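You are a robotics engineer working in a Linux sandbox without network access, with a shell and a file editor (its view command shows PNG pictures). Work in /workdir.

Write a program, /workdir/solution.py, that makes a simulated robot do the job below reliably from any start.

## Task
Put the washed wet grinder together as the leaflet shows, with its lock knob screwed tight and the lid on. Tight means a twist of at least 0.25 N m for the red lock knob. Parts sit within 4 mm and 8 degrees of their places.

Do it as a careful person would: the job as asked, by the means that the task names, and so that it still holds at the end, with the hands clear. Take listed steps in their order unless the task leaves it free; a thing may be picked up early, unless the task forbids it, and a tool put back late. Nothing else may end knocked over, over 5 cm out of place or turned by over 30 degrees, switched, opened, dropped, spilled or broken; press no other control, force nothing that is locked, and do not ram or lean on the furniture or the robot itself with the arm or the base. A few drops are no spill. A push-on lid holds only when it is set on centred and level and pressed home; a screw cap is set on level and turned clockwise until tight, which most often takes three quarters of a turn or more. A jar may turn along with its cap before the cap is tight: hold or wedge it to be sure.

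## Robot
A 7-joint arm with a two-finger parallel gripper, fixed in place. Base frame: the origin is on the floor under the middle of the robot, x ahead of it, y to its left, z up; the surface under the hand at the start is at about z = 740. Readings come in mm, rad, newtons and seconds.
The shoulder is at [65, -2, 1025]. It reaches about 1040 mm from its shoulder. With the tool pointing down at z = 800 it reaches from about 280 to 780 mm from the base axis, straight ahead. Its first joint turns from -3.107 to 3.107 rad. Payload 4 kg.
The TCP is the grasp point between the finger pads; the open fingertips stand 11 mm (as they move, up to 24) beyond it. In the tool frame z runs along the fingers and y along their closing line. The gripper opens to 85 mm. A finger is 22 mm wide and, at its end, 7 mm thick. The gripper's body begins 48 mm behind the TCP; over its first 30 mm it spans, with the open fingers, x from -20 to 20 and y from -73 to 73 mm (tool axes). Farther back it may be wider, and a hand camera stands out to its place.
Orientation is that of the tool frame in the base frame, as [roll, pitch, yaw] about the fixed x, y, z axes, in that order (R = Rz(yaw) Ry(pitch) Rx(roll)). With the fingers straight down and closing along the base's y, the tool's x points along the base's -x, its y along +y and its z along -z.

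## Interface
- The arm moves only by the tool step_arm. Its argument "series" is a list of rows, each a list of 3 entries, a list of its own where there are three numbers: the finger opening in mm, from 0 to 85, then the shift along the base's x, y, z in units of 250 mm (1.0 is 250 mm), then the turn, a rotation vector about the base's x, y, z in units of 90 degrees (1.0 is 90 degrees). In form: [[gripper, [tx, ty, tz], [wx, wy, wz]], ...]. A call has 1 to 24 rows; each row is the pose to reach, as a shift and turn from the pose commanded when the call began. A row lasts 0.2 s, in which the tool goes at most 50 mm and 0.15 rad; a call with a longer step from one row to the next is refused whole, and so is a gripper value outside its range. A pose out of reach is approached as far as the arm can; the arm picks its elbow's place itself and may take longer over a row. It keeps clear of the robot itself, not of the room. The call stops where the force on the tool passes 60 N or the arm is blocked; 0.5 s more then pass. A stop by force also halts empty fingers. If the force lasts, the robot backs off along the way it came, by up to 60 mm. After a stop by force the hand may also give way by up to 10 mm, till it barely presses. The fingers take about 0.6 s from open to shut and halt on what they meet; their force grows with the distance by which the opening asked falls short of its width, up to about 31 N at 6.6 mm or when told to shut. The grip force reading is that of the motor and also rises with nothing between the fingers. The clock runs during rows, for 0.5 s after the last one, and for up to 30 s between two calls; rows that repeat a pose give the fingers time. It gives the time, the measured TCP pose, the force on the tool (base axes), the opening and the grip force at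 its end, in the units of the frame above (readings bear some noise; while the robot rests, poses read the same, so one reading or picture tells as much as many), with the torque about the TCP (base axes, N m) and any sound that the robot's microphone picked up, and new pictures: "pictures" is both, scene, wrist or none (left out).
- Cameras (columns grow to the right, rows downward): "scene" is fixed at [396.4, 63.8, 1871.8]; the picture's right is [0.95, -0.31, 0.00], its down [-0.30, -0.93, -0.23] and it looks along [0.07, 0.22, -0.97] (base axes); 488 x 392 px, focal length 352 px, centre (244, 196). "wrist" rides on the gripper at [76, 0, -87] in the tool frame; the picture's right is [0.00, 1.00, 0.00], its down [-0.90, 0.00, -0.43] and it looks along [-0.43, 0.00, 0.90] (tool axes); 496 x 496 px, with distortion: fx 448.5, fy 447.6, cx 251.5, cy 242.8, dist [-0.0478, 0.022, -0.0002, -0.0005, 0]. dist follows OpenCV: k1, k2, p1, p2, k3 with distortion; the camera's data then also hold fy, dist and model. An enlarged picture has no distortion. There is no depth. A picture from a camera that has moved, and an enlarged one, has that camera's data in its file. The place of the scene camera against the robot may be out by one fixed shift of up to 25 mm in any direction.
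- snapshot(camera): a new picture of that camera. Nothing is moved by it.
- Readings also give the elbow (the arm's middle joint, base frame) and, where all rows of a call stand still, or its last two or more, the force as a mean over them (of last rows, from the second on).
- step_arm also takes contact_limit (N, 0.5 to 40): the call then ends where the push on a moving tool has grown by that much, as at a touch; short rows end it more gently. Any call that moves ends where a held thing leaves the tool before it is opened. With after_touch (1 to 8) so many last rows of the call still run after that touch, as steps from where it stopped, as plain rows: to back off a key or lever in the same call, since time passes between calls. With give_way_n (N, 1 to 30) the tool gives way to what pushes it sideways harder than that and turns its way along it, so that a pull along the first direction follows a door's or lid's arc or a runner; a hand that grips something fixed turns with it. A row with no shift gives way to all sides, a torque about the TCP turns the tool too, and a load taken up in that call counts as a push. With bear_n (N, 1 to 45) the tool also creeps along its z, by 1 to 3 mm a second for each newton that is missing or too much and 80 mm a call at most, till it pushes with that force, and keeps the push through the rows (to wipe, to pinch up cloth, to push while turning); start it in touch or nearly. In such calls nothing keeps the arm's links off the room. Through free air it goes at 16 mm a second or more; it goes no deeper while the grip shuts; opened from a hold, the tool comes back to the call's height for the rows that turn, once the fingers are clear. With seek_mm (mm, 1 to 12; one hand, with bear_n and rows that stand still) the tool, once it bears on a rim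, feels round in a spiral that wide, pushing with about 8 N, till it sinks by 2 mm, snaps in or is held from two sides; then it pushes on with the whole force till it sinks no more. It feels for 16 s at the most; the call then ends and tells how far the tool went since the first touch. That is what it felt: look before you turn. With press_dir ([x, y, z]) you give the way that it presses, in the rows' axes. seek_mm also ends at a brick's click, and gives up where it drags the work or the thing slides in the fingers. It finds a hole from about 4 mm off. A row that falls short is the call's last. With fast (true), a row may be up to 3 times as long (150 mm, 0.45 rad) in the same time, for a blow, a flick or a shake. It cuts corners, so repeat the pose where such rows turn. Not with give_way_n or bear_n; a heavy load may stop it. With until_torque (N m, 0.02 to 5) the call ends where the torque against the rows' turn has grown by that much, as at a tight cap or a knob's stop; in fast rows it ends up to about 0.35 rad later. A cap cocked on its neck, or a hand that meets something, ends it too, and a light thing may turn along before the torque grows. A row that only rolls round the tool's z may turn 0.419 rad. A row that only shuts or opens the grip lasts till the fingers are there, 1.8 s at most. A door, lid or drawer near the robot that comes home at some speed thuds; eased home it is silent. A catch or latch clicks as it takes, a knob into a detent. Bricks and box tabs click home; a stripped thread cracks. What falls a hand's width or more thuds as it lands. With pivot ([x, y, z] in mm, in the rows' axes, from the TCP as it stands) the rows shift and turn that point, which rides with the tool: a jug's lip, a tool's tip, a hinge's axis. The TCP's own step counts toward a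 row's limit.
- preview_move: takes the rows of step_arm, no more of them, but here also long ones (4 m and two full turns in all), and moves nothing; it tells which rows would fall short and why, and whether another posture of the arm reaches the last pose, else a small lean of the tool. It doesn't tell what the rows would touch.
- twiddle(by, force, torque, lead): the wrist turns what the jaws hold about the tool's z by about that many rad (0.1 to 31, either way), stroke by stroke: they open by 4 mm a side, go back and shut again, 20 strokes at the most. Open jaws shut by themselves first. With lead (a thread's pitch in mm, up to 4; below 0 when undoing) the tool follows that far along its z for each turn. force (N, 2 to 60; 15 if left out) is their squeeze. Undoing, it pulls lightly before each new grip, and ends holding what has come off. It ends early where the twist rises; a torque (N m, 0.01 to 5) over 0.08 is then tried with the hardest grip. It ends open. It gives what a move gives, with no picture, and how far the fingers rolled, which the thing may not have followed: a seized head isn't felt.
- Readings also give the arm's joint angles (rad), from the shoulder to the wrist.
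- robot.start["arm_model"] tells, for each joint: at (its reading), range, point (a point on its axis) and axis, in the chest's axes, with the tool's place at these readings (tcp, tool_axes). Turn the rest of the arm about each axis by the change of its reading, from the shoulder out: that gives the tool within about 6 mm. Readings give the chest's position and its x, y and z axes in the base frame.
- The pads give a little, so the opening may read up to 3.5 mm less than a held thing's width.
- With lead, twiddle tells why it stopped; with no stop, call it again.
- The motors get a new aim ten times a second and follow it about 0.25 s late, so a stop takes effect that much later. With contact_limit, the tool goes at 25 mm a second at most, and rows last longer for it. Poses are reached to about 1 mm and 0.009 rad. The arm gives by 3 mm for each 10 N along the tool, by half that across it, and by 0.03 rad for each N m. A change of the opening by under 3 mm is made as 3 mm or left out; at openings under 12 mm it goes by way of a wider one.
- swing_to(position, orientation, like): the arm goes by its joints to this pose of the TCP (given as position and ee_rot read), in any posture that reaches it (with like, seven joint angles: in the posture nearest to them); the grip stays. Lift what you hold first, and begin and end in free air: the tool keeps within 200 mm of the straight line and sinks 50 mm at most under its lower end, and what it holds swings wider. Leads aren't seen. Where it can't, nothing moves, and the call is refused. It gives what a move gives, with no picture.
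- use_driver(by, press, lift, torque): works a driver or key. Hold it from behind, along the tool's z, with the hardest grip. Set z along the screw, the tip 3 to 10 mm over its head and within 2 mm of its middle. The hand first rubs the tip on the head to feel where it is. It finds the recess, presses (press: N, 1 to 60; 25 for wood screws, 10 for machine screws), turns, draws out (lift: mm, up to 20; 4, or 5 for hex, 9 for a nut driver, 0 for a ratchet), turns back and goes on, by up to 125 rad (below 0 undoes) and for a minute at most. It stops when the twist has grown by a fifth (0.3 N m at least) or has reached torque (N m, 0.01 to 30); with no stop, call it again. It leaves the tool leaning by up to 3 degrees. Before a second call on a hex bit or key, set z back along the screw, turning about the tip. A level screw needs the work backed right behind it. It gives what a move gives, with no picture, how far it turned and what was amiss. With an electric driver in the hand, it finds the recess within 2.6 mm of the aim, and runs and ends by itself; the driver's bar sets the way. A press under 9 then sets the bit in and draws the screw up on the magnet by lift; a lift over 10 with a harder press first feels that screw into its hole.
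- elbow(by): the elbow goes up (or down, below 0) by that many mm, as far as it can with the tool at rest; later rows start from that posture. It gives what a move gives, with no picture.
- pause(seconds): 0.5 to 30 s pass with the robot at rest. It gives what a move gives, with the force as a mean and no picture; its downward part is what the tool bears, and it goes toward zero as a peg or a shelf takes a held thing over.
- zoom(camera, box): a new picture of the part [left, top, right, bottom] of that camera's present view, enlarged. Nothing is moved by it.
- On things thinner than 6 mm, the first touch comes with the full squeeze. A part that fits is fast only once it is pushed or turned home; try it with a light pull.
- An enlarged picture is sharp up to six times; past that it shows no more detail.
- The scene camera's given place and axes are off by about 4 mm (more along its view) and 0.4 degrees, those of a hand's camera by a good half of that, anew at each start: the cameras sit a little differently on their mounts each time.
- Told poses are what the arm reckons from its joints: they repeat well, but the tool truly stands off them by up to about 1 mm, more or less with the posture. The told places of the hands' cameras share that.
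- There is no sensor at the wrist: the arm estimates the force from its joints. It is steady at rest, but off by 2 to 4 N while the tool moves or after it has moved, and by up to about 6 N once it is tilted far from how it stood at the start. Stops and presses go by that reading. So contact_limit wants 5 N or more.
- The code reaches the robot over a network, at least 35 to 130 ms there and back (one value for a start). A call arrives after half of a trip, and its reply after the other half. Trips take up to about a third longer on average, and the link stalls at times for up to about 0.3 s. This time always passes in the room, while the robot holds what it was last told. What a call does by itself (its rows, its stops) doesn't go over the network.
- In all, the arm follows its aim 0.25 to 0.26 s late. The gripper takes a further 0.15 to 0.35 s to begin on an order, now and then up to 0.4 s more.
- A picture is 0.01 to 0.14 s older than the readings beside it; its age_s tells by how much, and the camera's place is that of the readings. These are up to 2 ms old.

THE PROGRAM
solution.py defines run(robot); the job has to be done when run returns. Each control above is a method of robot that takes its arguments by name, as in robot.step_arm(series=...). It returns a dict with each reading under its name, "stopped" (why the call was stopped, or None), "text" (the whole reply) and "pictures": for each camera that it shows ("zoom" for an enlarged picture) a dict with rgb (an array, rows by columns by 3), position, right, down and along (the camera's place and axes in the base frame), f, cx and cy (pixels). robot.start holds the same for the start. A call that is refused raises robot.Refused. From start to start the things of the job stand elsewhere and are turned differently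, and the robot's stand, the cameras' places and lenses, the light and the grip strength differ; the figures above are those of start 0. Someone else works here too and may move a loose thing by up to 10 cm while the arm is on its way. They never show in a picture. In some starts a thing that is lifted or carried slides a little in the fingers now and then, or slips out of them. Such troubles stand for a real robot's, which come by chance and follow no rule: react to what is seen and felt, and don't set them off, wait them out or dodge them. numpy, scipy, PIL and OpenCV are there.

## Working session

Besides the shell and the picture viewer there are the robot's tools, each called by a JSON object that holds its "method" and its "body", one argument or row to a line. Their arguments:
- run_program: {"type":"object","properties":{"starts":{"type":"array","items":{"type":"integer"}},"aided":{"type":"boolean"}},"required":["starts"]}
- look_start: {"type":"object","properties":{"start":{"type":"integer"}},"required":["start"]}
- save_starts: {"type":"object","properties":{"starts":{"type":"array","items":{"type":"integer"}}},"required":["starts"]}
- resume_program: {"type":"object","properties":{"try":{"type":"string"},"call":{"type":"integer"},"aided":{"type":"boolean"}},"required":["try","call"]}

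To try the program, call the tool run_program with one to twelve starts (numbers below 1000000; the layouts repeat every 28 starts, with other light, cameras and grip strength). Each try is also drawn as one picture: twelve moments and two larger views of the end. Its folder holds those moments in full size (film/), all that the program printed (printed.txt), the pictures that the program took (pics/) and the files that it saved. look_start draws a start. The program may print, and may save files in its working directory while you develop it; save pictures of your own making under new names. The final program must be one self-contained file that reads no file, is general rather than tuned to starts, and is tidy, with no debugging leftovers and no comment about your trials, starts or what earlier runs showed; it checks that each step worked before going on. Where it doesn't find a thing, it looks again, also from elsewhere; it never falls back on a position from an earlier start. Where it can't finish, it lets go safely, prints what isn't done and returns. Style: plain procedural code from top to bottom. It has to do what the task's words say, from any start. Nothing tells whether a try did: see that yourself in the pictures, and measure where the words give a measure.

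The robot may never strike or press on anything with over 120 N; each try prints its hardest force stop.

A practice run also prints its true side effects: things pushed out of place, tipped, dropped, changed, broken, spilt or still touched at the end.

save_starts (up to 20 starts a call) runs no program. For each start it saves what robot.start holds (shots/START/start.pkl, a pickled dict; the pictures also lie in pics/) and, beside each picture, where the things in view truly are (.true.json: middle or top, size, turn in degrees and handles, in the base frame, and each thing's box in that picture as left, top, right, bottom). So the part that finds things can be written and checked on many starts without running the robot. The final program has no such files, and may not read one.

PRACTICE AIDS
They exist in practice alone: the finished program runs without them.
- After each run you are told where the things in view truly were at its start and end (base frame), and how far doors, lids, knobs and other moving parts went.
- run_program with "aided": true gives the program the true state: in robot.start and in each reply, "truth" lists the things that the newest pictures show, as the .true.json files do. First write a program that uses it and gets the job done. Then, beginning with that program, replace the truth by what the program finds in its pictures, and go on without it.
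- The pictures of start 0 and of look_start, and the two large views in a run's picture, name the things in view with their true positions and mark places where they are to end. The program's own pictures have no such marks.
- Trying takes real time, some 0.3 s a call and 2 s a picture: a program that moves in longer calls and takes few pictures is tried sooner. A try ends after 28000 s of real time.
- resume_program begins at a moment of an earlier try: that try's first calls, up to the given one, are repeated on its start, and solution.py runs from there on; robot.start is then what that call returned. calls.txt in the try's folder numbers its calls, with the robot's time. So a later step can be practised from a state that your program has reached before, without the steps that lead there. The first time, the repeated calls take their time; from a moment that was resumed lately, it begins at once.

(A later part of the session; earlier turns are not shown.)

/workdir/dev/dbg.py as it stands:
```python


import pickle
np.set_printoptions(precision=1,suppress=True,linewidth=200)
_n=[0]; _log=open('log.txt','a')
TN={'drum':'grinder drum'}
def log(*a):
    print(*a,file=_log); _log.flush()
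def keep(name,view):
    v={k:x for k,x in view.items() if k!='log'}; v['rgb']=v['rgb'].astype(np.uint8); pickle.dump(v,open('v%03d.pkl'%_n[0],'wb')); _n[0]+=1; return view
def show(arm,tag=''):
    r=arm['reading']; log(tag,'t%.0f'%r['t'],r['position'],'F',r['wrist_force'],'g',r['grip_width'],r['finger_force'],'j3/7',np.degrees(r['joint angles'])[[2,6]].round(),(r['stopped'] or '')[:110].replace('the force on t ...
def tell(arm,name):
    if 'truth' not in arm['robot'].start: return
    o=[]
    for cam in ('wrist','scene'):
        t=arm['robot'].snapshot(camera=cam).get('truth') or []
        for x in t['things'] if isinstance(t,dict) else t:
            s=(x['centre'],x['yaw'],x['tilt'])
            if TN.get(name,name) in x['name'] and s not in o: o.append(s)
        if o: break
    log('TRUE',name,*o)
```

```bash
cd /workdir && wc -l src/*.py dev/dbg.py && cat mk.sh lg.sh && cat src/a_base.py src/f_arm.py src/g_look.py
```

```text
   98 src/a_base.py
  167 src/b_shapes.py
  178 src/c_fit.py
   34 src/d_parts.py
  165 src/e_find.py
  158 src/f_arm.py
  104 src/g_look.py
  159 src/h_take.py
  227 src/i_mount.py
   67 src/j_run.py
   22 dev/dbg.py
 1379 total
#!/bin/bash
cd /workdir; cat src/[a-y]_*.py dev/dbg.py "$@" > solution.py
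#!/bin/bash
sed 's/ M \[[^]]*\]//; s/J \[[^]]*\] //; s/stopped in row \([0-9]*\): the force on the tool changed.*/touch\1/; s/  */ /g; s/\(edge [0-9]*\)\.[0-9]*/\1/' "$@" | cut -c1-170
"""Assemble the wet grinder in the order of its leaflet.

Lengths are in mm and angles in degrees. Poses are 4 x 4 matrices in the robot's base frame.
A part's own frame has its origin in the middle of its underside, with z up.
"""
import cv2
import numpy as np
from scipy.spatial.transform import Rotation

EX, EY, EZ = np.eye(3)
SHOULDER = np.array([62.0, 0.0, 1025.0])
REACH = 724.0  # of the wrist, from the shoulder
TABLE = 740.0
TRAY = TABLE + 4
TIP = 239.0  # of the grinder's shaft, over the table
THREAD = TIP - 4.3  # where the knob rests before it is screwed on
PITCH = 1.25
CLEAR_HEIGHT = TABLE + TIP + 60
KNOB_TORQUE = 0.6  # N m, well over the 0.25 asked for, as the arm only estimates it


class Unfinished(Exception):
    """The job can't be taken further."""


class Mishap(Exception):
    """This attempt at a step went wrong."""


# ---------------------------------------------------------------- poses

def pose(at=(0, 0, 0), yaw=0.0, pitch=0.0, roll=0.0):
    T = np.eye(4)
    T[:3, :3] = Rotation.from_euler("xyz", [roll, pitch, yaw], degrees=True).as_matrix()
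    T[:3, 3] = at
    return T


def nudge(step):
    """The pose of a small step: three shifts and a rotation vector."""
    T = np.eye(4)
    T[:3, :3] = Rotation.from_rotvec(step[3:], degrees=True).as_matrix()
    T[:3, 3] = step[:3]
    return T


def step_of(T):
    return np.r_[T[:3, 3], Rotation.from_matrix(T[:3, :3]).as_rotvec(degrees=True)]


def inv(T):
    return np.linalg.inv(T)


def apply(T, points):
    return np.asarray(points, float) @ T[:3, :3].T + T[:3, 3]


def shifted(T, by):
    return pose(by) @ T


def apart(A, B):
    return np.linalg.norm(A[:2, 3] - B[:2, 3])


def wrap(angle, period=360.0):
    return (angle + period / 2) % period - period / 2


def heading(v):
    return np.degrees(np.arctan2(v[1], v[0]))


def toward(yaw):
    return np.array([np.cos(np.radians(yaw)), np.sin(np.radians(yaw)), 0.0])


def azimuth(point):
    return heading(point - SHOULDER)


def yaw_of(T):
    return heading(T[:3, 0])


def tilt_of(T):
    return np.degrees(np.arccos(np.clip(T[2, 2], -1, 1)))


def hand(at, yaw, lean=0.0):
    """Fingers down, with the camera on the side of yaw; lean points the fingers to that side."""
    return pose(at, yaw, -lean, 180.0)


CAMERA_IN_TOOL = pose((75.1, -0.4, -87.6), 90.0, 0.0, -25.52)


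# ---------------------------------------------------------------- the arm and its cameras

def tool_pose(arm):
    reading = arm["reading"]
    return pose(reading["position"], *np.degrees(reading["ee_rot"][::-1]))


def opening(arm):
    return arm["reading"]["grip_width"]


def load_pose(arm):
    return tool_pose(arm) @ arm["load"]["held"]


def load_height(arm):
    return load_pose(arm)[2, 3]


def send(arm, steps, **options):
    """One call of step_arm through steps from the present pose. Tells whether it ran to its end."""
    rows = [[float(arm["grip"]), (s[:3] / 250).tolist(), (s[3:] / 90).tolist()] for s in steps]
    arm["reading"] = arm["robot"].step_arm(series=rows, **options)
    if arm["reading"]["stopped"] and "changed by" not in arm["reading"]["stopped"]: show(arm, "STOP")  #D
    if arm["load"] and opening(arm) < arm["load"]["part"]["width"] - 5:
        arm["lost"], arm["load"] = load_pose(arm), None
        raise Mishap("it slipped out of the fingers")
    return not arm["reading"]["stopped"]


def grip(arm, width):
    arm["grip"] = width
    send(arm, np.zeros((3, 6)))
    return opening(arm)


def let_go(arm, width):
    arm["load"] = None
    grip(arm, min(85, width))


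def slide(arm, by, stride=20.0, **options):
    """A straight move that leaves the tool's attitude alone. The arm takes whole millimetres."""
    by = np.round(by)
    n = int(np.ceil(np.linalg.norm(by) / stride))
    way = np.round(np.linspace(np.zeros(6), np.r_[by, 0, 0, 0], n + 1))
    return all(send(arm, way[k + 1:k + 25] - way[k], **options) for k in range(0, n, 24))


def follow(arm, poses, **options):
    """Goes through the poses. Tells whether it got to the last one."""
    while poses:
        now = tool_pose(arm)
        poses = path(now, poses[0], 46, 8) + poses[1:]
        rows, poses = poses[:24], poses[24:]
        if not send(arm, [np.r_[T[:3, 3] - now[:3, 3], step_of(T @ inv(now))[3:]] for T in rows], **options):
            return False
        miss = step_of(inv(tool_pose(arm)) @ rows[-1])
        if np.linalg.norm(miss[:3]) > 6: log("MISS", miss, len(poses))  #D
        if np.linalg.norm(miss[:3]) > 25 or np.linalg.norm(miss[3:]) > 6:
            return False
    return True


def wrist_of(T):
    return T[:3, 3] - 310 * T[:3, 2]


def stretch(T):
    """How far the wrist is from the shoulder at this pose."""
    return np.linalg.norm(wrist_of(T) - SHOULDER)


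def within_reach(T):
    """The pose, drawn in toward the robot as far as the arm's length calls for."""
    out = wrist_of(T) - SHOULDER
    room = np.sqrt(max(REACH ** 2 - out[2] ** 2, 200.0 ** 2))
    return shifted(T, -max(0, np.hypot(*out[:2]) - room) * toward(heading(out)))


def lean_and_yaw(T):
    """Splits the tool's attitude into a lean from the vertical (a rotation vector) and a yaw."""
    axis = np.cross(-EZ, T[:3, 2])
    sine = np.linalg.norm(axis)
    lean = axis / max(sine, 1e-9) * np.degrees(np.arctan2(sine, -T[2, 2]))
    return lean, heading(Rotation.from_rotvec(-lean, degrees=True).apply(T[:3, 0]))


def wrist_turn(T):
    """About what the last joint reads at this pose."""
    return wrap(lean_and_yaw(T)[1] - azimuth(wrist_of(T)))


def path(start, goal, stride, turn=6.0):
    """Poses from start to goal, round the robot, turning the way that the wrist allows."""
    def polar(T):
        lean, yaw = lean_and_yaw(T)
        out = T[:3, 3] - SHOULDER
        return np.r_[heading(out), np.hypot(*out[:2]), out[2], yaw, apply(pose(yaw=-yaw), lean)]

    a, b = polar(start), polar(goal)
    spin = wrap(b[3] - a[3])
    if abs(spin) > 25:
        spin += 360 * round((b[0] - a[0] + wrist_turn(goal) - wrist_turn(start) - spin) / 360)
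    b[3] = a[3] + spin
    d = b - a
    length = np.linalg.norm([np.radians(d[0]) * max(a[1], b[1]), d[1], d[2]])
    n = int(max(1, np.ceil(length / stride), np.ceil((abs(spin) + np.linalg.norm(d[4:])) / turn)))
    return [pose(SHOULDER + p[1] * toward(p[0]) + p[2] * EZ, p[3]) @ nudge(np.r_[0, 0, 0, p[4:]]) @ hand((0, 0, 0), 0)
            for p in np.linspace(a, b, n + 1)[1:]]


def move(arm, goal, stride=30.0, **options):
    return follow(arm, path(tool_pose(arm), goal, stride), **options)


def travel(arm, goal, height=CLEAR_HEIGHT, stride=36.0):
    """Up to the height, across, and down to the goal."""
    start = tool_pose(arm)
    corners = [start] + [within_reach(shifted(T, max(0, height - T[2, 3]) * EZ)) for T in (start, goal)] + [goal]
    poses = [T for a, b in zip(corners, corners[1:]) for T in path(a, b, stride)]
    if not follow(arm, [within_reach(T) for T in poses]):
        raise Mishap("the arm was held up on its way")


def wrist_view(arm, box=None):
    if box is None:
        picture = arm["robot"].snapshot(camera="wrist")["pictures"]["wrist"]
    else:
        picture = arm["robot"].zoom(camera="wrist", box=[int(v) for v in box])["pictures"]["zoom"]
    return keep(None, dict(make_view(picture, arm["correction"], opening(arm)), cast=arm["cast"]))  #D
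    return dict(make_view(picture, arm["correction"], opening(arm)), cast=arm["cast"])


def close_view(arm, point, radius):
    """An enlarged picture of the ball of that radius round the point."""
    view = dict(arm["lens"], camera=tool_pose(arm) @ CAMERA_IN_TOOL @ arm["correction"])
    size = view["rgb"].shape[0]
    half = np.clip(radius * view["focal"][0] / max(apply(inv(view["camera"]), point)[2], 50), 42, size / 2)
    middle = np.clip(project(view, point), half, size - half)
    return wrist_view(arm, np.r_[middle - half, middle + half])


def from_both_sides(arm, aside, look):
    """What look() gives with the hand that far to the left and to the right of its place."""
    left, views = toward(lean_and_yaw(tool_pose(arm))[1] + 90), []
    for shift in (aside, -2 * aside):
        slide(arm, shift * left, 40)
        views.append(look())
    return views


def aimed_at(point, yaw, lean, distance):
    """The tool's pose at which the wrist camera looks at the point from that distance."""
    T = hand((0, 0, 0), yaw, lean)
    return shifted(T, point - apply(T @ CAMERA_IN_TOOL, distance * EZ))


# ---------------------------------------------------------------- looking round

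def start_arm(robot):
    """The arm's state, with the wrist camera's place corrected from how it sees the open fingers."""
    lens = make_view(robot.snapshot(camera="wrist")["pictures"]["wrist"])
    arm = dict(robot=robot, reading=robot.start, grip=85, load=None, lost=None, correction=np.eye(4), cast=np.zeros(2), lens=lens)
    if opening(arm) < 84:
        grip(arm, 85)
    return arm


def calibrate_camera(arm):
    arm["correction"] = np.eye(4)
    correction, share = calibrate([wrist_view(arm, box) for box in ([0, 290, 150, 440], [346, 290, 496, 440])], 85.3)
    log("calibrate", step_of(correction), share)  #D
    arm["correction"] = correction
    return share > 0.6


def tray_bearings(arm):
    """Directions that cover the blue trays in the scene camera's picture."""
    view = make_view(arm["robot"].snapshot(camera="scene")["pictures"]["scene"])
    grid = square(SHOULDER * [1, 1, 0] + TRAY * EZ, 95, 10)
    blue = cv2.erode(from_above(view, "blue", grid)[0], np.ones((3, 3))) > 0.6
    out = (grid - SHOULDER)[blue & (np.linalg.norm((grid - SHOULDER)[..., :2], axis=2) > 330)]
    bearings = [b for b in heading(out.T) if abs(b) < 115]
    low, high = np.percentile(bearings, [1, 99]) if len(bearings) > 50 else (-100, 100)
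    return np.linspace(low, high, int((high - low) / 25) + 2)


def sweep(arm, bearings, radius, distance):
    """Pictures from high up, round the robot."""
    views = []
    here = azimuth(tool_pose(arm)[:3, 3])
    for bearing in bearings if abs(bearings[0] - here) < abs(bearings[-1] - here) else bearings[::-1]:
        travel(arm, aimed_at(SHOULDER * [1, 1, 0] + radius * toward(bearing) + TABLE * EZ, bearing, 35, distance), stride=45)
        views.append(wrist_view(arm))
    return views


def taken(world, name, T):
    """Whether another part is known to lie at that place."""
    return any(apart(T, other) < 0.6 * PARTS[n]["radius"] + 4 for n, poses in world["loose"].items()
               for other in poses if n not in (name, "base"))


def survey(arm, world):
    """Finds the base and all the parts, looking from other places for those that it misses."""
    bearings, loose = tray_bearings(arm), world["loose"]
    between = np.linspace(bearings[0] - 12, bearings[-1] + 12, len(bearings) + 1)
    for plan in ((bearings, 660, 620), (between, 560, 480), (between, 780, 520), (np.linspace(-105, 105, 8), 660, 620)):
        views = sweep(arm, *plan)
        arm["cast"] = colour_cast(views)
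        views = [dict(view, cast=arm["cast"]) for view in views]
        found = [(score, name, T) for name in PARTS if len(loose[name]) < PARTS[name]["count"] for score, T in candidates(name, views)]
        for score, name, T in sorted(found, key=lambda c: -c[0]):
            new = all(apart(T, other) > 45 for other in loose[name]) and (name == "base" or not taken(world, name, T))
            if score > (1.2 if name == "drum" else 1.4) and new and len(loose[name]) < PARTS[name]["count"]:
                loose[name].append(T)
                log("found", name, T[:2, 3], "%.0f %.2f" % (yaw_of(T), score))  #D
        if all(len(loose[name]) == PARTS[name]["count"] for name in PARTS):
            break
    if not loose["base"]:
        raise Unfinished("the grinder's base was not found")
    world["base"] = loose["base"][0]
    world["cradle"] = world["base"] @ pose(SEATS["cradle"] * EZ)
    if loose["drum"] and loose["lid"]:
        # The drum's socket is out of sight; the best guess is that it lies square to its tray.
        at = loose["drum"][0][:3, 3]
        loose["drum"][0] = pose(at, heading(loose["lid"][0][:3, 3] - at) - 90)


def recognise(world, name, views, near, height=None):
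    """The part's pose in the views, or None. Away from where it is expected it has to look more convincing."""
    best, found = 1.15 if name == "drum" else 1.35, None
    for score, T in candidates(name, views, height):
        mounted = name == "wiper" and apart(T, world["base"]) < 110
        twin = any(apart(T, other) < 45 for other in world["loose"][name][1:])
        away = apart(middle_of(name, T), middle_of(name, near))
        doubt = min(0.2, away / 100) + away / 2000 + 0.3 * (taken(world, name, T) or twin) + mounted
        log("  cand", name, T[:3, 3], "%.0f %.2f -%.2f" % (yaw_of(T), score, doubt)) if score > 1.3 and doubt < 0.1 or score > 1.5 else 0  #D
        if score - doubt > best:
            best, found = score - doubt, T if PARTS[name]["period"] else pose(T[:3, 3], yaw_of(near))
    return found


def search(arm, world, name, near):
    """Looks for a part that is not where it was expected: round that place, then everywhere."""
    log("SEARCH", name, near[:3, 3])  #D
    arm["grip"] = 85
    facing, views = azimuth(near[:3, 3]), []
    for aside in (-70, 70):
        target = near[:3, 3] * [1, 1, 0] + TABLE * EZ + aside * toward(facing + 90)
        travel(arm, aimed_at(target, facing, 25, 450))
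        views.append(wrist_view(arm))
    T = recognise(world, name, views, near)
    for radius in (560, 760):
        if T is None:
            T = recognise(world, name, sweep(arm, np.arange(-60, 61, 24) + azimuth(world["base"][:3, 3]), radius, 520), near)
    if T is None:
        raise Unfinished("the %s was not found" % name)
    return T
```

```bash
cd /workdir && cat src/h_take.py src/i_mount.py src/j_run.py
```

```text
# ---------------------------------------------------------------- taking parts

def pinch(part, T, yaw, lean):
    """The tool's pose for a grip across the part's upright axis.

    The axis passes `ahead` mm in front of the fingertips' middle; their lowest corner is `clear` mm over the part's origin.
    """
    R = hand((0, 0, 0), yaw, lean)
    rise = part["clear"] + (part["ahead"] + 11) * np.sin(np.radians(lean))
    return shifted(R, T[:3, 3] + rise * EZ - apply(R, (part["ahead"], 0, fingertip(part["width"]))))


def rim_grip(T):
    """The drum is too heavy and smooth to hang by a squeeze alone. With its rim deep in the rolled hand,
    its own weight wedges the wall between one fingertip and the other finger's knuckle."""
    return pose(T[:3, 3], azimuth(T[:3, 3]) - 30) @ pose((-105, 0, 78.5), 0, -10) @ hand((0, 0, 0), 90)


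def grasp_for(name, T, about=False):
    """The grip that leans least and lets the arm hover over the part; `about` turns the camera toward the robot."""
    part, facing = PARTS[name], azimuth(T[:3, 3])
    if name == "drum":
        return rim_grip(T)
    yaws = [facing] if part["yaws"] is None else yaw_of(T) + np.array(part["yaws"])
    yaw = min(yaws, key=lambda y: abs(wrap(y - facing)))
    if about:
        return pinch(dict(part, ahead=-part["ahead"]), T, yaw + 180, 0)
    for lean in np.arange(part["lean"], 46):
        if name == "stone":
            grasp = pose(T[:3, 3], yaw, 0, lean * np.sign(wrap(facing - yaw))) @ pinch(part, np.eye(4), 0, 0)
        else:
            grasp = pinch(part, T, yaw, lean)
        if max(stretch(grasp), stretch(shifted(grasp, part["hover"] * EZ))) < REACH - 4:
            break
    return grasp


def part_view(arm, part, T):
    return close_view(arm, T[:3, 3] + part["level"] * EZ, (18 if part is PARTS["drum"] else part["radius"]) + 14)


def measure(part, T, views, shift, height, tilt, turn):
    """Fits the part in enlarged views, given how unsure its place, height, tilt and turn are."""
    turn = turn if part["period"] else 0
    spans = [shift, shift, height if height > 2 else 0, 0, 0, turn]
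    found, share = fit(part["form"], T, views, [shift, shift, height, tilt, tilt, turn], spans)
    log("  fit", _n[0] - 1, found[:3, 3], "yaw %.1f tilt %.1f share %.2f moved" % (yaw_of(found), tilt_of(found), share), np.round(step_of(inv(T) @ found), 1))  #D
    return found, share


def come_over(arm, world, name, about):
    """Brings the open hand over the part, following it if it has been moved, and gives its pose."""
    part, loose = PARTS[name], world["loose"][name]
    if not loose:
        loose.append(search(arm, world, name, world["base"]))
    for _ in range(6):
        T = loose[0]
        arm["grip"] = min(85, part["width"] + part["spare"])
        look = shifted(grasp_for(name, T, about), part["look"] * EZ)
        nearby = apart(tool_pose(arm), look) < 150 and apart(look, world["base"]) > 330
        travel(arm, look, look[2, 3] if nearby else CLEAR_HEIGHT)
        views = from_both_sides(arm, 70, lambda: wrist_view(arm)) if name == "wiper" else [wrist_view(arm)]
        seen = recognise(world, name, views, T, T[2, 3])
        if seen is None or apart(seen, T) > 9: log("MOVED", name, T[:2, 3], None if seen is None else seen[:2, 3]); tell(arm, name)  #D
        loose[0] = search(arm, world, name, T) if seen is None else seen
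        if seen is None or apart(seen, T) > 25 or (part["period"] and abs(wrap(yaw_of(seen) - yaw_of(T), part["period"])) > 25):
            continue
        T = pose(np.r_[seen[:2, 3], T[2, 3]], yaw_of(seen))
        if not move(arm, shifted(grasp_for(name, T, about), part["hover"] * EZ), 10, contact_limit=10):
            raise Mishap("something is in the way")
        T, share = measure(part, T, [part_view(arm, part, T)], 4, 0.5, 0.3, 4)
        if share > 0.45:
            return T
    raise Mishap("it could not be made out")


def take(arm, world, name, about=False, T=None):
    """Picks the part up and notes its pose in the tool's frame."""
    part = PARTS[name]
    T = come_over(arm, world, name, about) if T is None else T
    grasp = grasp_for(name, T, about)
    move(arm, shifted(grasp, part["hover"] * EZ))
    way = grasp[:3, 3] - tool_pose(arm)[:3, 3]
    if slide(arm, way + 6 * EZ, 5, contact_limit=8):
        slide(arm, grasp[:3, 3] - tool_pose(arm)[:3, 3], 2, contact_limit=8)
    if tool_pose(arm)[2, 3] > grasp[2, 3] + 3:
        raise Mishap("the fingers met something")
    width = grip(arm, 0)
    show(arm, " shut")  #D
    if abs(width - part["width"]) > 3.5:
        raise Mishap("the fingers did not close on it")
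    held = inv(tool_pose(arm)) @ T
    if name == "stone":
        held = pose(held[:3, 3], 0, 0, 180)
    if name != "drum":
        held[1, 3] = 0
    arm["load"] = dict(name=name, part=WALL if name == "drum" else part, held=held, origin=T)
    slide(arm, 40 * EZ, 8)


def check_load(arm):
    """Looks at the held part and corrects its pose in the tool's frame, as it may have slid."""
    part, T = arm["load"]["part"], load_pose(arm)
    views = [part_view(arm, part, T)]
    found, share = measure(part, T, views, 2.5, 0.7, 0.7, 1.5)
    slid, slid_share = measure(part, T, views, 8, 8, 8, 4)
    if slid_share > share + 0.1:
        found, share = slid, slid_share
        log("SLID", step_of(inv(T) @ slid))  #D
    if share < 0.35:
        raise Mishap("it is not seen in the fingers")
    arm["load"]["held"] = inv(tool_pose(arm)) @ found


def holding_at(arm, at, yaw):
    """The tool's pose that holds the part upright at that place, with that yaw."""
    return pose(at, yaw) @ inv(arm["load"]["held"])


def yaw_for(arm, hand_yaw):
    """The held part's yaw when the hand has that yaw."""
    return hand_yaw - yaw_of(inv(arm["load"]["held"]))


def carry(arm, at, yaw):
    """Takes the held part to that place, passing over the grinder's shaft."""
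    name = arm["load"]["name"]
    goal = holding_at(arm, at, yaw)
    hangs = goal[2, 3] - at[2] + RESTING[name] - TRAY
    travel(arm, goal, TABLE + TIP + 30 + hangs, 26 if name in ("drum", "stone", "lid") else 36)


def lower(arm, z, stride):
    """Lowers the held part to the height z. Tells whether it got there without a touch."""
    way = z - load_height(arm)
    return way > -0.5 or slide(arm, way * EZ, stride, contact_limit=6)


def release(arm, rise):
    """Eases off, opens the fingers a little and draws the hand straight up."""
    show(arm, " low %.1f" % load_height(arm))  #D
    let_go(arm, 50 if arm["load"]["name"] == "drum" else arm["load"]["part"]["width"] + 11)
    slide(arm, rise * EZ)


def set_down(arm, world, T):
    """Puts the held part down at a free place, where it can be taken again."""
    name = arm["load"]["name"]
    yaw = yaw_of(T) if name in ("drum", "cradle", "stone", "wiper") else yaw_for(arm, azimuth(T[:3, 3]))
    if apart(tool_pose(arm), T) < 300 and apart(tool_pose(arm), world["base"]) > 330:
        travel(arm, holding_at(arm, T[:3, 3] + 45 * EZ, yaw), TRAY + 150)
    else:
        carry(arm, T[:3, 3] + 45 * EZ, yaw)
    if lower(arm, T[2, 3] + 6, 5):
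        lower(arm, T[2, 3] - 5, 1)
    world["loose"][name][0] = pose(T[:3, 3], yaw)
    release(arm, PARTS[name]["hover"] + 10)


# ---------------------------------------------------------------- mounting parts

def on_shaft(world, height):
    return apply(world["base"], height * EZ)


def across(world):
    """The yaw that points across the base, away from the robot."""
    base = world["base"]
    return min(yaw_of(base) + np.array([90, -90]), key=lambda y: abs(wrap(y - azimuth(base[:3, 3]))))


def sight_shaft(arm, world, yaw, places):
    """Finds the shaft's tip with the hand in the attitude that it will work in.

    For each picture the tip lies (ahead, left) of the held part, as the hand faces.
    """
    tip, views = on_shaft(world, TIP), []
    turned = pose(yaw=yaw_of(holding_at(arm, tip, yaw)))
    for ahead, left in places:
        at = tip - apply(turned, (ahead, left, -15))
        if views:
            slide(arm, at - load_pose(arm)[:3, 3], 30)
        else:
            carry(arm, at, yaw)
        views.append(close_view(arm, tip - 10 * EZ, 20))
    for span in (4, 10):
        found, share = fit(shaft_shape(), world["base"], views, [span, span, 0.7, 0, 0, 0], [span, span, 0, 0, 0, 0], 0.8)
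        log("  shaft", _n[0] - 2, apply(found, TIP * EZ), "share %.2f" % share)  #D
        if share > 0.3:
            world["base"] = found
            return
    raise Mishap("the shaft was not seen")


def line_up(arm, at, yaw):
    """Brings the held part upright to a place close by."""
    goal = holding_at(arm, at, yaw)
    if np.linalg.norm(step_of(inv(goal) @ tool_pose(arm))[3:]) > 1.0:
        move(arm, goal, 15)
    slide(arm, at - load_pose(arm)[:3, 3], 15)


def pass_edge(arm, aim, edge, depth=4, tries=21):
    """Lowers the held part past an edge at that height; where it is caught, tries the places round the aim."""
    lower(arm, edge + 4, 5)
    off = (aim - load_pose(arm)[:3, 3]) * [1, 1, 0]
    places = sorted((np.array([x, y, 0]) for x in range(-7, 8) for y in range(-7, 8)), key=lambda p: np.linalg.norm(p - off))
    at = np.zeros(3)
    for place in places[:tries]:
        slide(arm, place - at, contact_limit=12)
        at = place
        if lower(arm, edge - depth, 1) or load_height(arm) < edge - depth + 1:
            return
        log("  CAUGHT %.0f" % edge, place[:2], off[:2], "z %.1f" % load_height(arm), arm["reading"]["wrist_force"])  #D
        slide(arm, max(2, edge + 2 - load_height(arm)) * EZ)
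    raise Mishap("it would not go in")


def touch_down(arm, seat):
    """Lowers the held part till it rests, and gives how far over the seat's height that is."""
    if lower(arm, seat + 7, 5):
        lower(arm, seat - 3, 1)
    return load_height(arm) - seat


def key_drum(arm, world):
    """Feels how high the drum's floor lies, and turns the drum by its hub till it has sunk over the coupling."""
    seat, arm["grip"] = seat_of(world, "drum"), HUB["width"]
    on_floor = pinch(HUB, seat, across(world) - 30, 19)
    travel(arm, shifted(on_floor, 75 * EZ))
    for _ in range(12):
        if slide(arm, on_floor[:3, 3] + 12 * EZ - tool_pose(arm)[:3, 3], 5, contact_limit=7):
            slide(arm, -16 * EZ, 1, contact_limit=7)
        high = tool_pose(arm)[2, 3] - on_floor[2, 3]
        log("  KEY %.1f" % high, arm["reading"]["wrist_force"]); tell(arm, "drum")  #D
        if high < 2.5:
            slide(arm, (CLEAR_HEIGHT - tool_pose(arm)[2, 3]) * EZ)
            return
        slide(arm, 4 * EZ)
        grip(arm, 0)
        slide(arm, 8 * EZ, 2)
        move(arm, pose(seat[:3, 3], 7) @ pose(-seat[:3, 3]) @ tool_pose(arm))
        grip(arm, HUB["width"])
    raise Unfinished("the drum would not sink onto the coupling")


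def set_drum(arm, world):
    yaw = yaw_for(arm, across(world) + 60)
    yaw += wrap(yaw_of(world["base"]) - yaw, 60)
    sight_shaft(arm, world, yaw, [(70, 125), (10, 150)])
    check_load(arm)
    tell(arm, "drum")  #D
    line_up(arm, on_shaft(world, TIP + 8), yaw)
    show(arm, " over %s %.1f" % (load_pose(arm)[:3, 3], tilt_of(load_pose(arm)))); tell(arm, "drum")  #D
    for edge in (TIP - 13, 129):
        pass_edge(arm, on_shaft(world, 0), on_shaft(world, edge)[2], 8)
        show(arm, " past %s %.1f" % (load_pose(arm)[:3, 3], tilt_of(load_pose(arm)))); tell(arm, "drum")  #D
    touch_down(arm, on_shaft(world, SEATS["drum"])[2])
    tell(arm, "drum")  #D
    release(arm, 90)
    key_drum(arm, world)


def thread(arm, world, name):
    """Threads the held part onto the shaft, lowers it as far as it goes and lets go of it."""
    part = PARTS[name]
    yaw = yaw_for(arm, across(world) - (90 if name == "sleeve" else 0))
    if name in ("coupling", "cradle"):
        yaw += wrap(yaw_of(world["base"]) - yaw, part["period"])
    ahead, aside = (22, 55) if name == "cradle" else (part["radius"] + 16, 28)
    sight_shaft(arm, world, yaw, [(ahead, aside), (ahead, -aside)])
    check_load(arm)
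    line_up(arm, on_shaft(world, TIP + 8), yaw)
    for edge in dict(coupling=[TIP, 142], washer=[TIP, 142], cradle=[TIP, 176]).get(name, [TIP]):
        pass_edge(arm, on_shaft(world, 0), on_shaft(world, edge)[2], 3 if name == "knob" else 4)
    if name == "coupling":
        lower(arm, on_shaft(world, TIP - 127)[2], 4)
    else:
        touch_down(arm, on_shaft(world, THREAD if name == "knob" else SEATS[name])[2])
    release(arm, max(30, on_shaft(world, TIP + 45)[2] - tool_pose(arm)[2, 3]))


def screw_knob(arm, world):
    """Screws the knob down from the shaft's tip till a second try at the full torque hardly turns it."""
    turned, firm = 0.0, False
    arm["grip"] = 66
    tell(arm, "knob")  #D
    for _ in range(8):
        height = max(THREAD - turned * PITCH / (2 * np.pi), SEATS["knob"])
        grasp = pinch(PARTS["knob"], pose(on_shaft(world, height)), across(world) + 60, 0)
        move(arm, shifted(grasp, max(0, tool_pose(arm)[2, 3] - grasp[2, 3]) * EZ))
        slide(arm, grasp[:3, 3] - tool_pose(arm)[:3, 3], 4, contact_limit=8)
        reading = arm["reading"] = arm["robot"].twiddle(by=31, force=15, torque=KNOB_TORQUE, lead=PITCH)
        show(arm, " twiddle")  #D
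        rolled = abs(reading.get("fingers rolled", 0))
        turned += rolled
        was_firm, firm = firm, "torque asked" in (reading["stopped"] or "")
        if was_firm and firm and rolled < 0.8:
            slide(arm, 45 * EZ)
            if turned < 20:
                raise Unfinished("the knob jammed before it was down")
            return
    raise Unfinished("the knob did not get tight")


def sight_cradle(arm, world, point, radius, turn):
    T = world["cradle"]
    view = close_view(arm, apply(T, point), radius)
    view["hiders"] += [placed(S, solid) for name, S in world["mounted"] if name in ("stone", "wiper")
                       for solid in PARTS[name]["form"]["solids"]]
    found, share = measure(PARTS["cradle"], T, [view], 1.5, 0.5, 0.5, turn)
    if share > 0.4:
        world["cradle"] = found


def place_in_cradle(world, name):
    """Where the next stone or wiper belongs, in the cradle's frame."""
    second = any(n == name for n, _ in world["mounted"])
    if name == "stone":
        return pose(yaw=180 * second) @ pose((53.5, 0, 10))
    far = 90 * np.sign(wrap(across(world) - yaw_of(world["cradle"])))
    return pose(yaw=far + 180 * second) @ pose((58.4, 0, 13.5))


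def set_stone(arm, world):
    seat = world["cradle"] @ place_in_cradle(world, "stone")
    at, yaw = seat[:3, 3], yaw_of(seat)
    carry(arm, at + 115 * EZ, yaw)
    check_load(arm)
    line_up(arm, at + 100 * EZ, yaw)
    pass_edge(arm, at, at[2] + 48, 12)
    pass_edge(arm, at, at[2] + 19, 7)
    lower(arm, at[2] + 9, 1)
    release(arm, 115)


def set_wiper(arm, world):
    socket = place_in_cradle(world, "wiper")
    seat = world["cradle"] @ socket
    carry(arm, apply(seat, (-5, 12, 108)), yaw_of(seat))
    check_load(arm)
    if not move(arm, holding_at(arm, apply(seat, (-5, 12, 50)), yaw_of(seat)), 10, contact_limit=8):
        raise Mishap("something is in the way")
    sight_cradle(arm, world, socket[:3, 3], 45, 3)
    seat = world["cradle"] @ socket
    line_up(arm, seat[:3, 3] + 46 * EZ, yaw_of(seat))
    pass_edge(arm, seat[:3, 3], seat[2, 3] + 24, 18)
    touch_down(arm, seat[2, 3])
    release(arm, 100)


def set_lid(arm, world):
    seat, yaw = on_shaft(world, SEATS["lid"]), yaw_for(arm, azimuth(world["base"][:3, 3]))
    carry(arm, seat + 55 * EZ, yaw)
    check_load(arm)
    line_up(arm, seat + 45 * EZ, yaw)
    pass_edge(arm, seat, seat[2] + 6)
    touch_down(arm, seat[2])
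    slide(arm, -4 * EZ, 1, contact_limit=10)
    release(arm, 50)


def seat_of(world, name):
    if name in SEATS:
        return world["base"] @ pose(SEATS[name] * EZ)
    return world["cradle"] @ place_in_cradle(world, name)


def inspect(arm, world, name):
    """Looks at the part's seat from two sides. Gives the part's pose there, or None, and whether it sits right."""
    part, seat = PARTS[name], seat_of(world, name)
    arm["grip"] = 85
    views = from_both_sides(arm, 45, lambda: part_view(arm, part, seat))
    turn = 30 if name == "knob" else 6
    T, share = measure(part, seat, views, 2, 2, 3, turn)
    other, other_share = measure(part, seat, views, 5, 14, 5, turn)
    if other_share > share + 0.12:
        T, share = other, other_share
    off = step_of(inv(seat) @ T)
    right = share > 0.3 and np.linalg.norm(off[:3]) < 4.5 and tilt_of(T) < 8
    log("CHECK", name, right, "share %.2f" % share, np.round(off, 1), "colour %.2f" % colour_share(part, T, views))  #D
    if right and name == "cradle":
        world["cradle"] = T
    return (T if share > 0.3 else None), right


# ---------------------------------------------------------------- the job

def mount(arm, world, name):
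    """One attempt at taking the part and putting it in its place."""
    second_wiper = name == "wiper" and any(n == "wiper" for n, _ in world["mounted"])
    take(arm, world, name, second_wiper)
    if name == "drum":
        set_drum(arm, world)
    elif name == "stone":
        set_stone(arm, world)
    elif name == "wiper":
        set_wiper(arm, world)
    elif name == "lid":
        set_lid(arm, world)
    else:
        thread(arm, world, name)
    if name == "knob":
        screw_knob(arm, world)


def recover(arm, world, name):
    """Empties the hand after a mishap and draws it clear."""
    if arm["load"]:
        set_down(arm, world, arm["load"]["origin"])
    else:
        let_go(arm, opening(arm) + 11)
        slide(arm, 60 * EZ)
    if arm["lost"] is not None:
        world["loose"][name][0] = pose(np.r_[arm["lost"][:2, 3], RESTING[name]], yaw_of(arm["lost"]))
        arm["lost"] = None


def do_step(arm, world, name):
    """Puts one part in its place, trying again where an attempt goes wrong."""
    log("==", name, arm["reading"]["t"])  #D
    for attempt in range(4):
        try:
            if attempt:
                recover(arm, world, name)
            mount(arm, world, name)
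            break
        except Mishap as trouble:
            print("The %s, attempt %d: %s." % (name, attempt + 1, trouble))
            show(arm, "MISHAP %s" % trouble); tell(arm, name)  #D
    else:
        raise Unfinished("the %s could not be put in" % name)
    inspect(arm, world, name)
    world["mounted"].append((name, seat_of(world, name)))
    world["loose"][name].pop(0)
    if name == "stone":
        sight_cradle(arm, world, (0, 0, 17), 100, 6)
    tell(arm, name)  #D


def run(robot):
    arm = start_arm(robot)
    world = dict(loose={name: [] for name in PARTS}, mounted=[])
    try:
        calibrate_camera(arm)
        survey(arm, world)
        for name in ORDER:
            do_step(arm, world, name)
    except Unfinished as reason:
        print("Not finished: %s." % reason)
        log("UNFINISHED", reason)  #D
```

```bash
cd /workdir && cat src/d_parts.py src/e_find.py dev/dbg.py dev/ed.py
```

```text
# ---------------------------------------------------------------- the parts

def kind(form, colour, radius, level, period=0, count=1, **grip_place):
    """level: the height of what is seen of it; period: the turn after which it looks the same (0 if round)."""
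    grip_place = dict(dict(middle=0, lean=0, clear=2.0, ahead=0.0, spare=16, hover=32, look=110, yaws=None), **grip_place)
    return dict(form=form, colour=colour, radius=radius, level=level, period=period, count=count, **grip_place)


PARTS = {
    "base": kind(base_shape(), "red", 250, 80, 360, middle=48),
    "coupling": kind(coupling_shape(), "grey", 29, 10, 60, width=50, lean=21, yaws=np.arange(6) * 60 + 90),
    "drum": kind(hub_shape(), "speckled", 103, 25, width=12, spare=44, hover=82, look=200),
    "washer": kind(ring_shape(18, 8.7, 10), "green", 18, 7, width=35.5, lean=20, clear=1.5),
    "cradle": kind(cradle_shape(), "grey", 100, 14, 180, width=54, lean=20, clear=3.0, ahead=18.0, hover=50, yaws=[90, 270]),
    "stone": kind(stone_shape(), "speckled", 48, 0, 180, 2, width=80, clear=-4.5, hover=60, yaws=[0, 180]),
    "wiper": kind(wiper_shape(), "orange", 45, 10, 360, 2, middle=17, width=8, clear=9.0, ahead=-8.0, spare=22, look=150, yaws=[0]),
    "sleeve": kind(ring_shape(15, 4.7, 20), "grey", 15, 12, width=29.5, clear=5.0),
    "spring": kind(spring_shape(), "grey", 9, 12, width=19, lean=10, clear=4.0),
    "collar": kind(ring_shape(16, 4.7, 9), "brass", 16, 6, width=31.5, lean=8, clear=1.5, ahead=-2.0),
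    "knob": kind(knob_shape(), "red", 23, 19, 60, width=43.5, clear=9.0, yaws=np.arange(6) * 60),
    "lid": kind(lid_shape(), "red", 18, 73, width=35, clear=62.0, ahead=-5.0),
}
HUB = kind(hub_shape(), "grey", 18, 45, width=50, clear=27.0, ahead=2.5)
WALL = kind(wall_shape(), "grey", 250, 0, width=7)
RESTING = dict.fromkeys(PARTS, TRAY) | dict(base=TABLE, stone=TRAY + 40, wiper=TRAY + 38)
SEATS = dict(coupling=85, drum=87, washer=133, cradle=143, sleeve=177, spring=197, collar=219, knob=228, lid=206)
ORDER = ["coupling", "drum", "washer", "cradle", "stone", "stone", "wiper", "wiper", "sleeve", "spring", "collar", "knob", "lid"]

# Hues, as the logarithms of red and of blue over green. "sheen" is orange that mirrors a lamp or a tray.
HUES = dict(grey=(-0.08, -0.07), blue=(-0.50, 0.32), green=(-0.78, -0.48), brass=(0.07, -0.68),
            orange=(0.41, -0.63), sheen=(0.27, -0.25), red=(0.65, 0.02))
TRAY_HUE = np.array([-0.44, 0.30])


# ---------------------------------------------------------------- finding parts by colour and outline

def hues(view):
    return view["log"][..., ::2] - view["log"][..., 1:2]


def colour_cast(views):
    """How the camera tints its pictures, judged by the blue trays."""
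    hue = np.vstack([hues(view)[::4, ::4].reshape(-1, 2) for view in views])
    blue = hue[hue[:, 1] - hue[:, 0] > 0.35]
    return np.clip(1.2 * (np.median(blue, 0) - TRAY_HUE), -0.25, 0.25) if len(blue) > 1000 else np.zeros(2)


def colour_map(view, colour):
    """How well each pixel agrees with the colour, from 0 to 1."""
    if "colours" not in view:
        hue, green = hues(view) - view["cast"], view["log"][..., 1]
        odds = np.exp(-np.stack([((hue - h) ** 2).sum(2) for h in HUES.values()]) / (2 * 0.14 ** 2)) + 1e-30
        maps = dict(zip(HUES, (odds / odds.sum(0)).astype(np.float32)))
        grain = cv2.GaussianBlur(np.abs(green - cv2.GaussianBlur(green, (0, 0), 3)), (0, 0), 1)
        maps["speckled"] = (maps["grey"] + maps["sheen"]) * np.clip(cv2.medianBlur(grain, 5) / 0.05 - 0.4, 0, 1)
        maps["orange"] = maps["orange"] + maps["sheen"]
        view["colours"] = maps
    return view["colours"][colour]


def square(centre, cells, cell):
    """A level grid of points round the centre."""
    x, y = np.meshgrid(*[np.arange(-cells, cells + 1) * cell] * 2)
    return centre + np.stack([x, y, 0 * x], -1)


def unhidden(view):
    """The pixels that the hand doesn't cover."""
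    if "free" not in view:
        h, w = view["rgb"].shape[:2]
        pixels = np.stack(np.meshgrid(np.linspace(0, w - 1, 100), np.linspace(0, h - 1, 100)), -1).reshape(-1, 2)
        far = apply(view["camera"], 300 * np.c_[(pixels - view["centre"]) / view["focal"], np.ones(len(pixels))])
        covered = hidden(far, view["camera"][:3, 3], view["hiders"]).reshape(100, 100).astype(np.float32)
        view["free"] = 1 - cv2.resize(cv2.dilate(covered, np.ones((3, 3))), (w, h))
    return view["free"]


def from_above(view, colour, points):
    """The colour's map at a grid of points, and where the view shows them."""
    pixels = project(view, points)
    shown = (sample(unhidden(view), pixels) * in_picture(view, pixels, 0)).astype(np.float32)
    return sample(colour_map(view, colour), pixels) * shown, shown


def silhouette(part, yaw, eye, cells, cell):
    """The part's patch on its level as seen from the eye, which is given from the patch's middle, and a rim round it."""
    points = square(np.zeros(3), cells, cell).reshape(-1, 3)
    own = pose(part["level"] * EZ, -yaw)
    patch = hidden(apply(own, points + (points - eye) * 90 / eye[2]), apply(own, eye), part["form"]["solids"])
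    patch = patch.reshape(2 * cells + 1, -1).astype(np.float32)
    return patch, cv2.dilate(patch, cv2.getStructuringElement(cv2.MORPH_ELLIPSE, (7, 7))) - patch


def matches(part, views, centre, span, count, near=None):
    """The best places within the span of the centre, each as (score, pose).

    The score is the colour's share in the part's patch less its share in the rim. Near a known pose
    the patch is drawn as each camera sees it, otherwise as from straight above.
    """
    slanted = near is not None
    cell = np.clip(part["radius"] / 22, 1.2, 6) if slanted else np.clip(part["radius"] / 18, 1.6, 10)
    cells = int((part["radius"] + 22 * slanted) / cell) + 4
    middle = centre + part["level"] * EZ
    grid = square(middle, cells + int(span / cell), cell)
    maps = [(view["camera"][:3, 3] - middle, from_above(view, part["colour"], grid)) for view in views]
    maps = [(eye if slanted else 1e4 * EZ, seen) for eye, seen in maps if seen[1].mean() > 0.1]
    if not maps:
        return []
    yaws = np.arange(0, part["period"], 6.0) if part["period"] else [0.0]
    if slanted and part["radius"] > 90 and part["period"]:
        yaws = yaw_of(near) + np.add.outer(np.arange(0, part["period"], 180), np.arange(-9, 10, 3.0)).ravel()
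    scores = []
    for yaw in yaws:
        sums = 0
        for eye, seen in maps:
            sums = sums + np.array([[cv2.matchTemplate(m, k / k.sum(), cv2.TM_CCORR) for m in seen]
                                    for k in silhouette(part, yaw, eye, cells, cell)])
        scores.append((sums[0, 0] / (sums[0, 1] + 0.1)) - (sums[1, 0] + 0.05) / (sums[1, 1] + 0.05))
    best, turn = np.max(scores, 0), np.argmax(scores, 0)
    places, found = grid[cells:-cells, cells:-cells] - part["level"] * EZ, []
    for _ in range(count):
        k = np.unravel_index(best.argmax(), best.shape)
        found.append((float(best[k]), pose(places[k], yaws[turn[k]])))
        best[np.linalg.norm(places - places[k], axis=2) < max(25, part["radius"])] = -1
    return found


def share_round(views, colour, T, radius):
    """The colour's share of the ground round a place."""
    grid = square(T[:3, 3] * [1, 1, 0] + TRAY * EZ, 12, radius / 12)
    seen = np.sum([from_above(view, colour, grid) for view in views], axis=(0, 2, 3))
    return seen[0] / (seen[1] + 1)


def colour_share(part, T, views):
    """The share of the part's colour in the patch that it covers at this pose."""
    cell, middle = part["radius"] / 20, T[:3, 3] + part["level"] * EZ
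    sums = np.zeros(2)
    for view in views:
        patch = silhouette(part, yaw_of(T), view["camera"][:3, 3] - middle, 24, cell)[0]
        sums += (np.array(from_above(view, part["colour"], square(middle, 24, cell))) * patch).sum((1, 2))
    return sums[0] / (sums[1] + 1)


def candidates(name, views, height=None):
    """Where the views may show the part, as (score, pose), the likeliest first."""
    part, rough, found = PARTS[name], [], []
    height = RESTING[name] if height is None else height
    for view in views:
        eye, along = view["camera"][:3, 3], view["camera"][:3, 2]
        distance = (height - eye[2]) / along[2]
        rough += matches(part, [view], eye + distance * along, 0.65 * distance, 6)
    for score, T in sorted(rough, key=lambda c: -c[0]):
        if score > 0.1 and len(found) < 5 + part["count"] and all(apart(T, other) > max(20, part["radius"]) for _, other in found):
            found += matches(part, views, T[:3, 3], 8 + part["radius"] / 2, 1, T)
    rated = []
    for score, T in found:
        broad = name in ("drum", "lid")
        on_tray = min(1, share_round(views, "blue", T, 135 if broad else part["radius"] + 25) / (0.12 if broad else 0.35))
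        if name == "lid":
            score -= share_round(views, "blue", T, 55)
        T, share = settle(part, T, views)
        if name == "base":
            T, share = max((T, share), settle(part, turned_about(name, T), views), key=lambda c: c[1])
        if name == "wiper":
            T, share = settle(part, blade_side(views, T), views)
        rated.append((score + share + 0.3 * on_tray, T))
    return sorted(rated, key=lambda c: -c[0])


def middle_of(name, T):
    return T @ pose(PARTS[name]["middle"] * EX)


def turned_about(name, T):
    """The base and a wiper look much the same from above in this pose."""
    return T @ pose(2 * PARTS[name]["middle"] * EX, 180)


def blade_side(views, T):
    """The wiper's pose or its reverse, whichever is redder where the blade should hang."""
    blade = np.array([[(x, 0, z) for x in range(25, 38, 2) for z in range(-33, -12, 2)]])

    def redness(way, view):
        hue = sample(hues(view), project(view, apply(way, blade)))
        return np.mean(hue[..., 0] - hue[..., 1])

    shown = [view for view in views if in_picture(view, project(view, T[:3, 3]), 25)]
    return max((T, turned_about("wiper", T)), key=lambda way: sum(redness(way, view) for view in shown))


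def settle(part, T, views):
    """Fits the part's edges in the views that show it best."""
    middle = T[:3, 3] + part["level"] * EZ
    views = sorted(views, key=lambda v: np.linalg.norm(project(v, middle) - v["centre"]))[:2]
    span, turn = 3 + min(part["radius"], 100) / 8, min(part["period"] / 2, 400 / part["radius"])
    return fit(part["form"], T, views, [span, span, 0.5, 0.2, 0.2, turn], [span, span, 0, 0, 0, turn], 1.8)




import pickle
np.set_printoptions(precision=1,suppress=True,linewidth=200)
_n=[0]; _log=open('log.txt','a')
TN={'drum':'grinder drum'}
def log(*a):
    print(*a,file=_log); _log.flush()
def keep(name,view):
    v={k:x for k,x in view.items() if k!='log'}; v['rgb']=v['rgb'].astype(np.uint8); pickle.dump(v,open('v%03d.pkl'%_n[0],'wb')); _n[0]+=1; return view
def show(arm,tag=''):
    r=arm['reading']; log(tag,'t%.0f'%r['t'],r['position'],'F',r['wrist_force'],'g',r['grip_width'],r['finger_force'],'j3/7',np.degrees(r['joint angles'])[[2,6]].round(),(r['stopped'] or '')[:110].replace('the force on the tool changed by as much as was asked; the commanded pose now lies on the row\'s line, as far a','touch'),r.get('sound',''),r.get('fingers rolled',''))
def tell(arm,name):
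    if 'truth' not in arm['robot'].start: return
    o=[]
    for cam in ('wrist','scene'):
        t=arm['robot'].snapshot(camera=cam).get('truth') or []
        for x in t['things'] if isinstance(t,dict) else t:
            s=(x['centre'],x['yaw'],x['tilt'])
            if TN.get(name,name) in x['name'] and s not in o: o.append(s)
        if o: break
    log('TRUE',name,*o)
def sub(f,a,b):
    s=open('/workdir/src/'+f).read(); assert s.count(a)==1,(f,a,s.count(a)); open('/workdir/src/'+f,'w').write(s.replace(a,b))
def swap(f,name,new):
    import re
    s=open('/workdir/src/'+f).read(); m=re.search(r'^def %s\(.*?(?=^\S|\Z)'%name,s[:],re.S|re.M)
    a=m.start(); b=re.compile(r'^\S',re.M).search(s,a+4); b=b.start() if b else len(s)
    open('/workdir/src/'+f,'w').write(s[:a]+(new.strip('\n')+'\n\n\n' if new.strip() else '')+s[b:])
```

```bash
cd /workdir && ./mk.sh && python -c "import ast;ast.parse(open('solution.py').read())" && (python -m pyflakes solution.py 2>/dev/null | head -20); wc -l solution.py; nproc
```

```text
1379 solution.py
2
```

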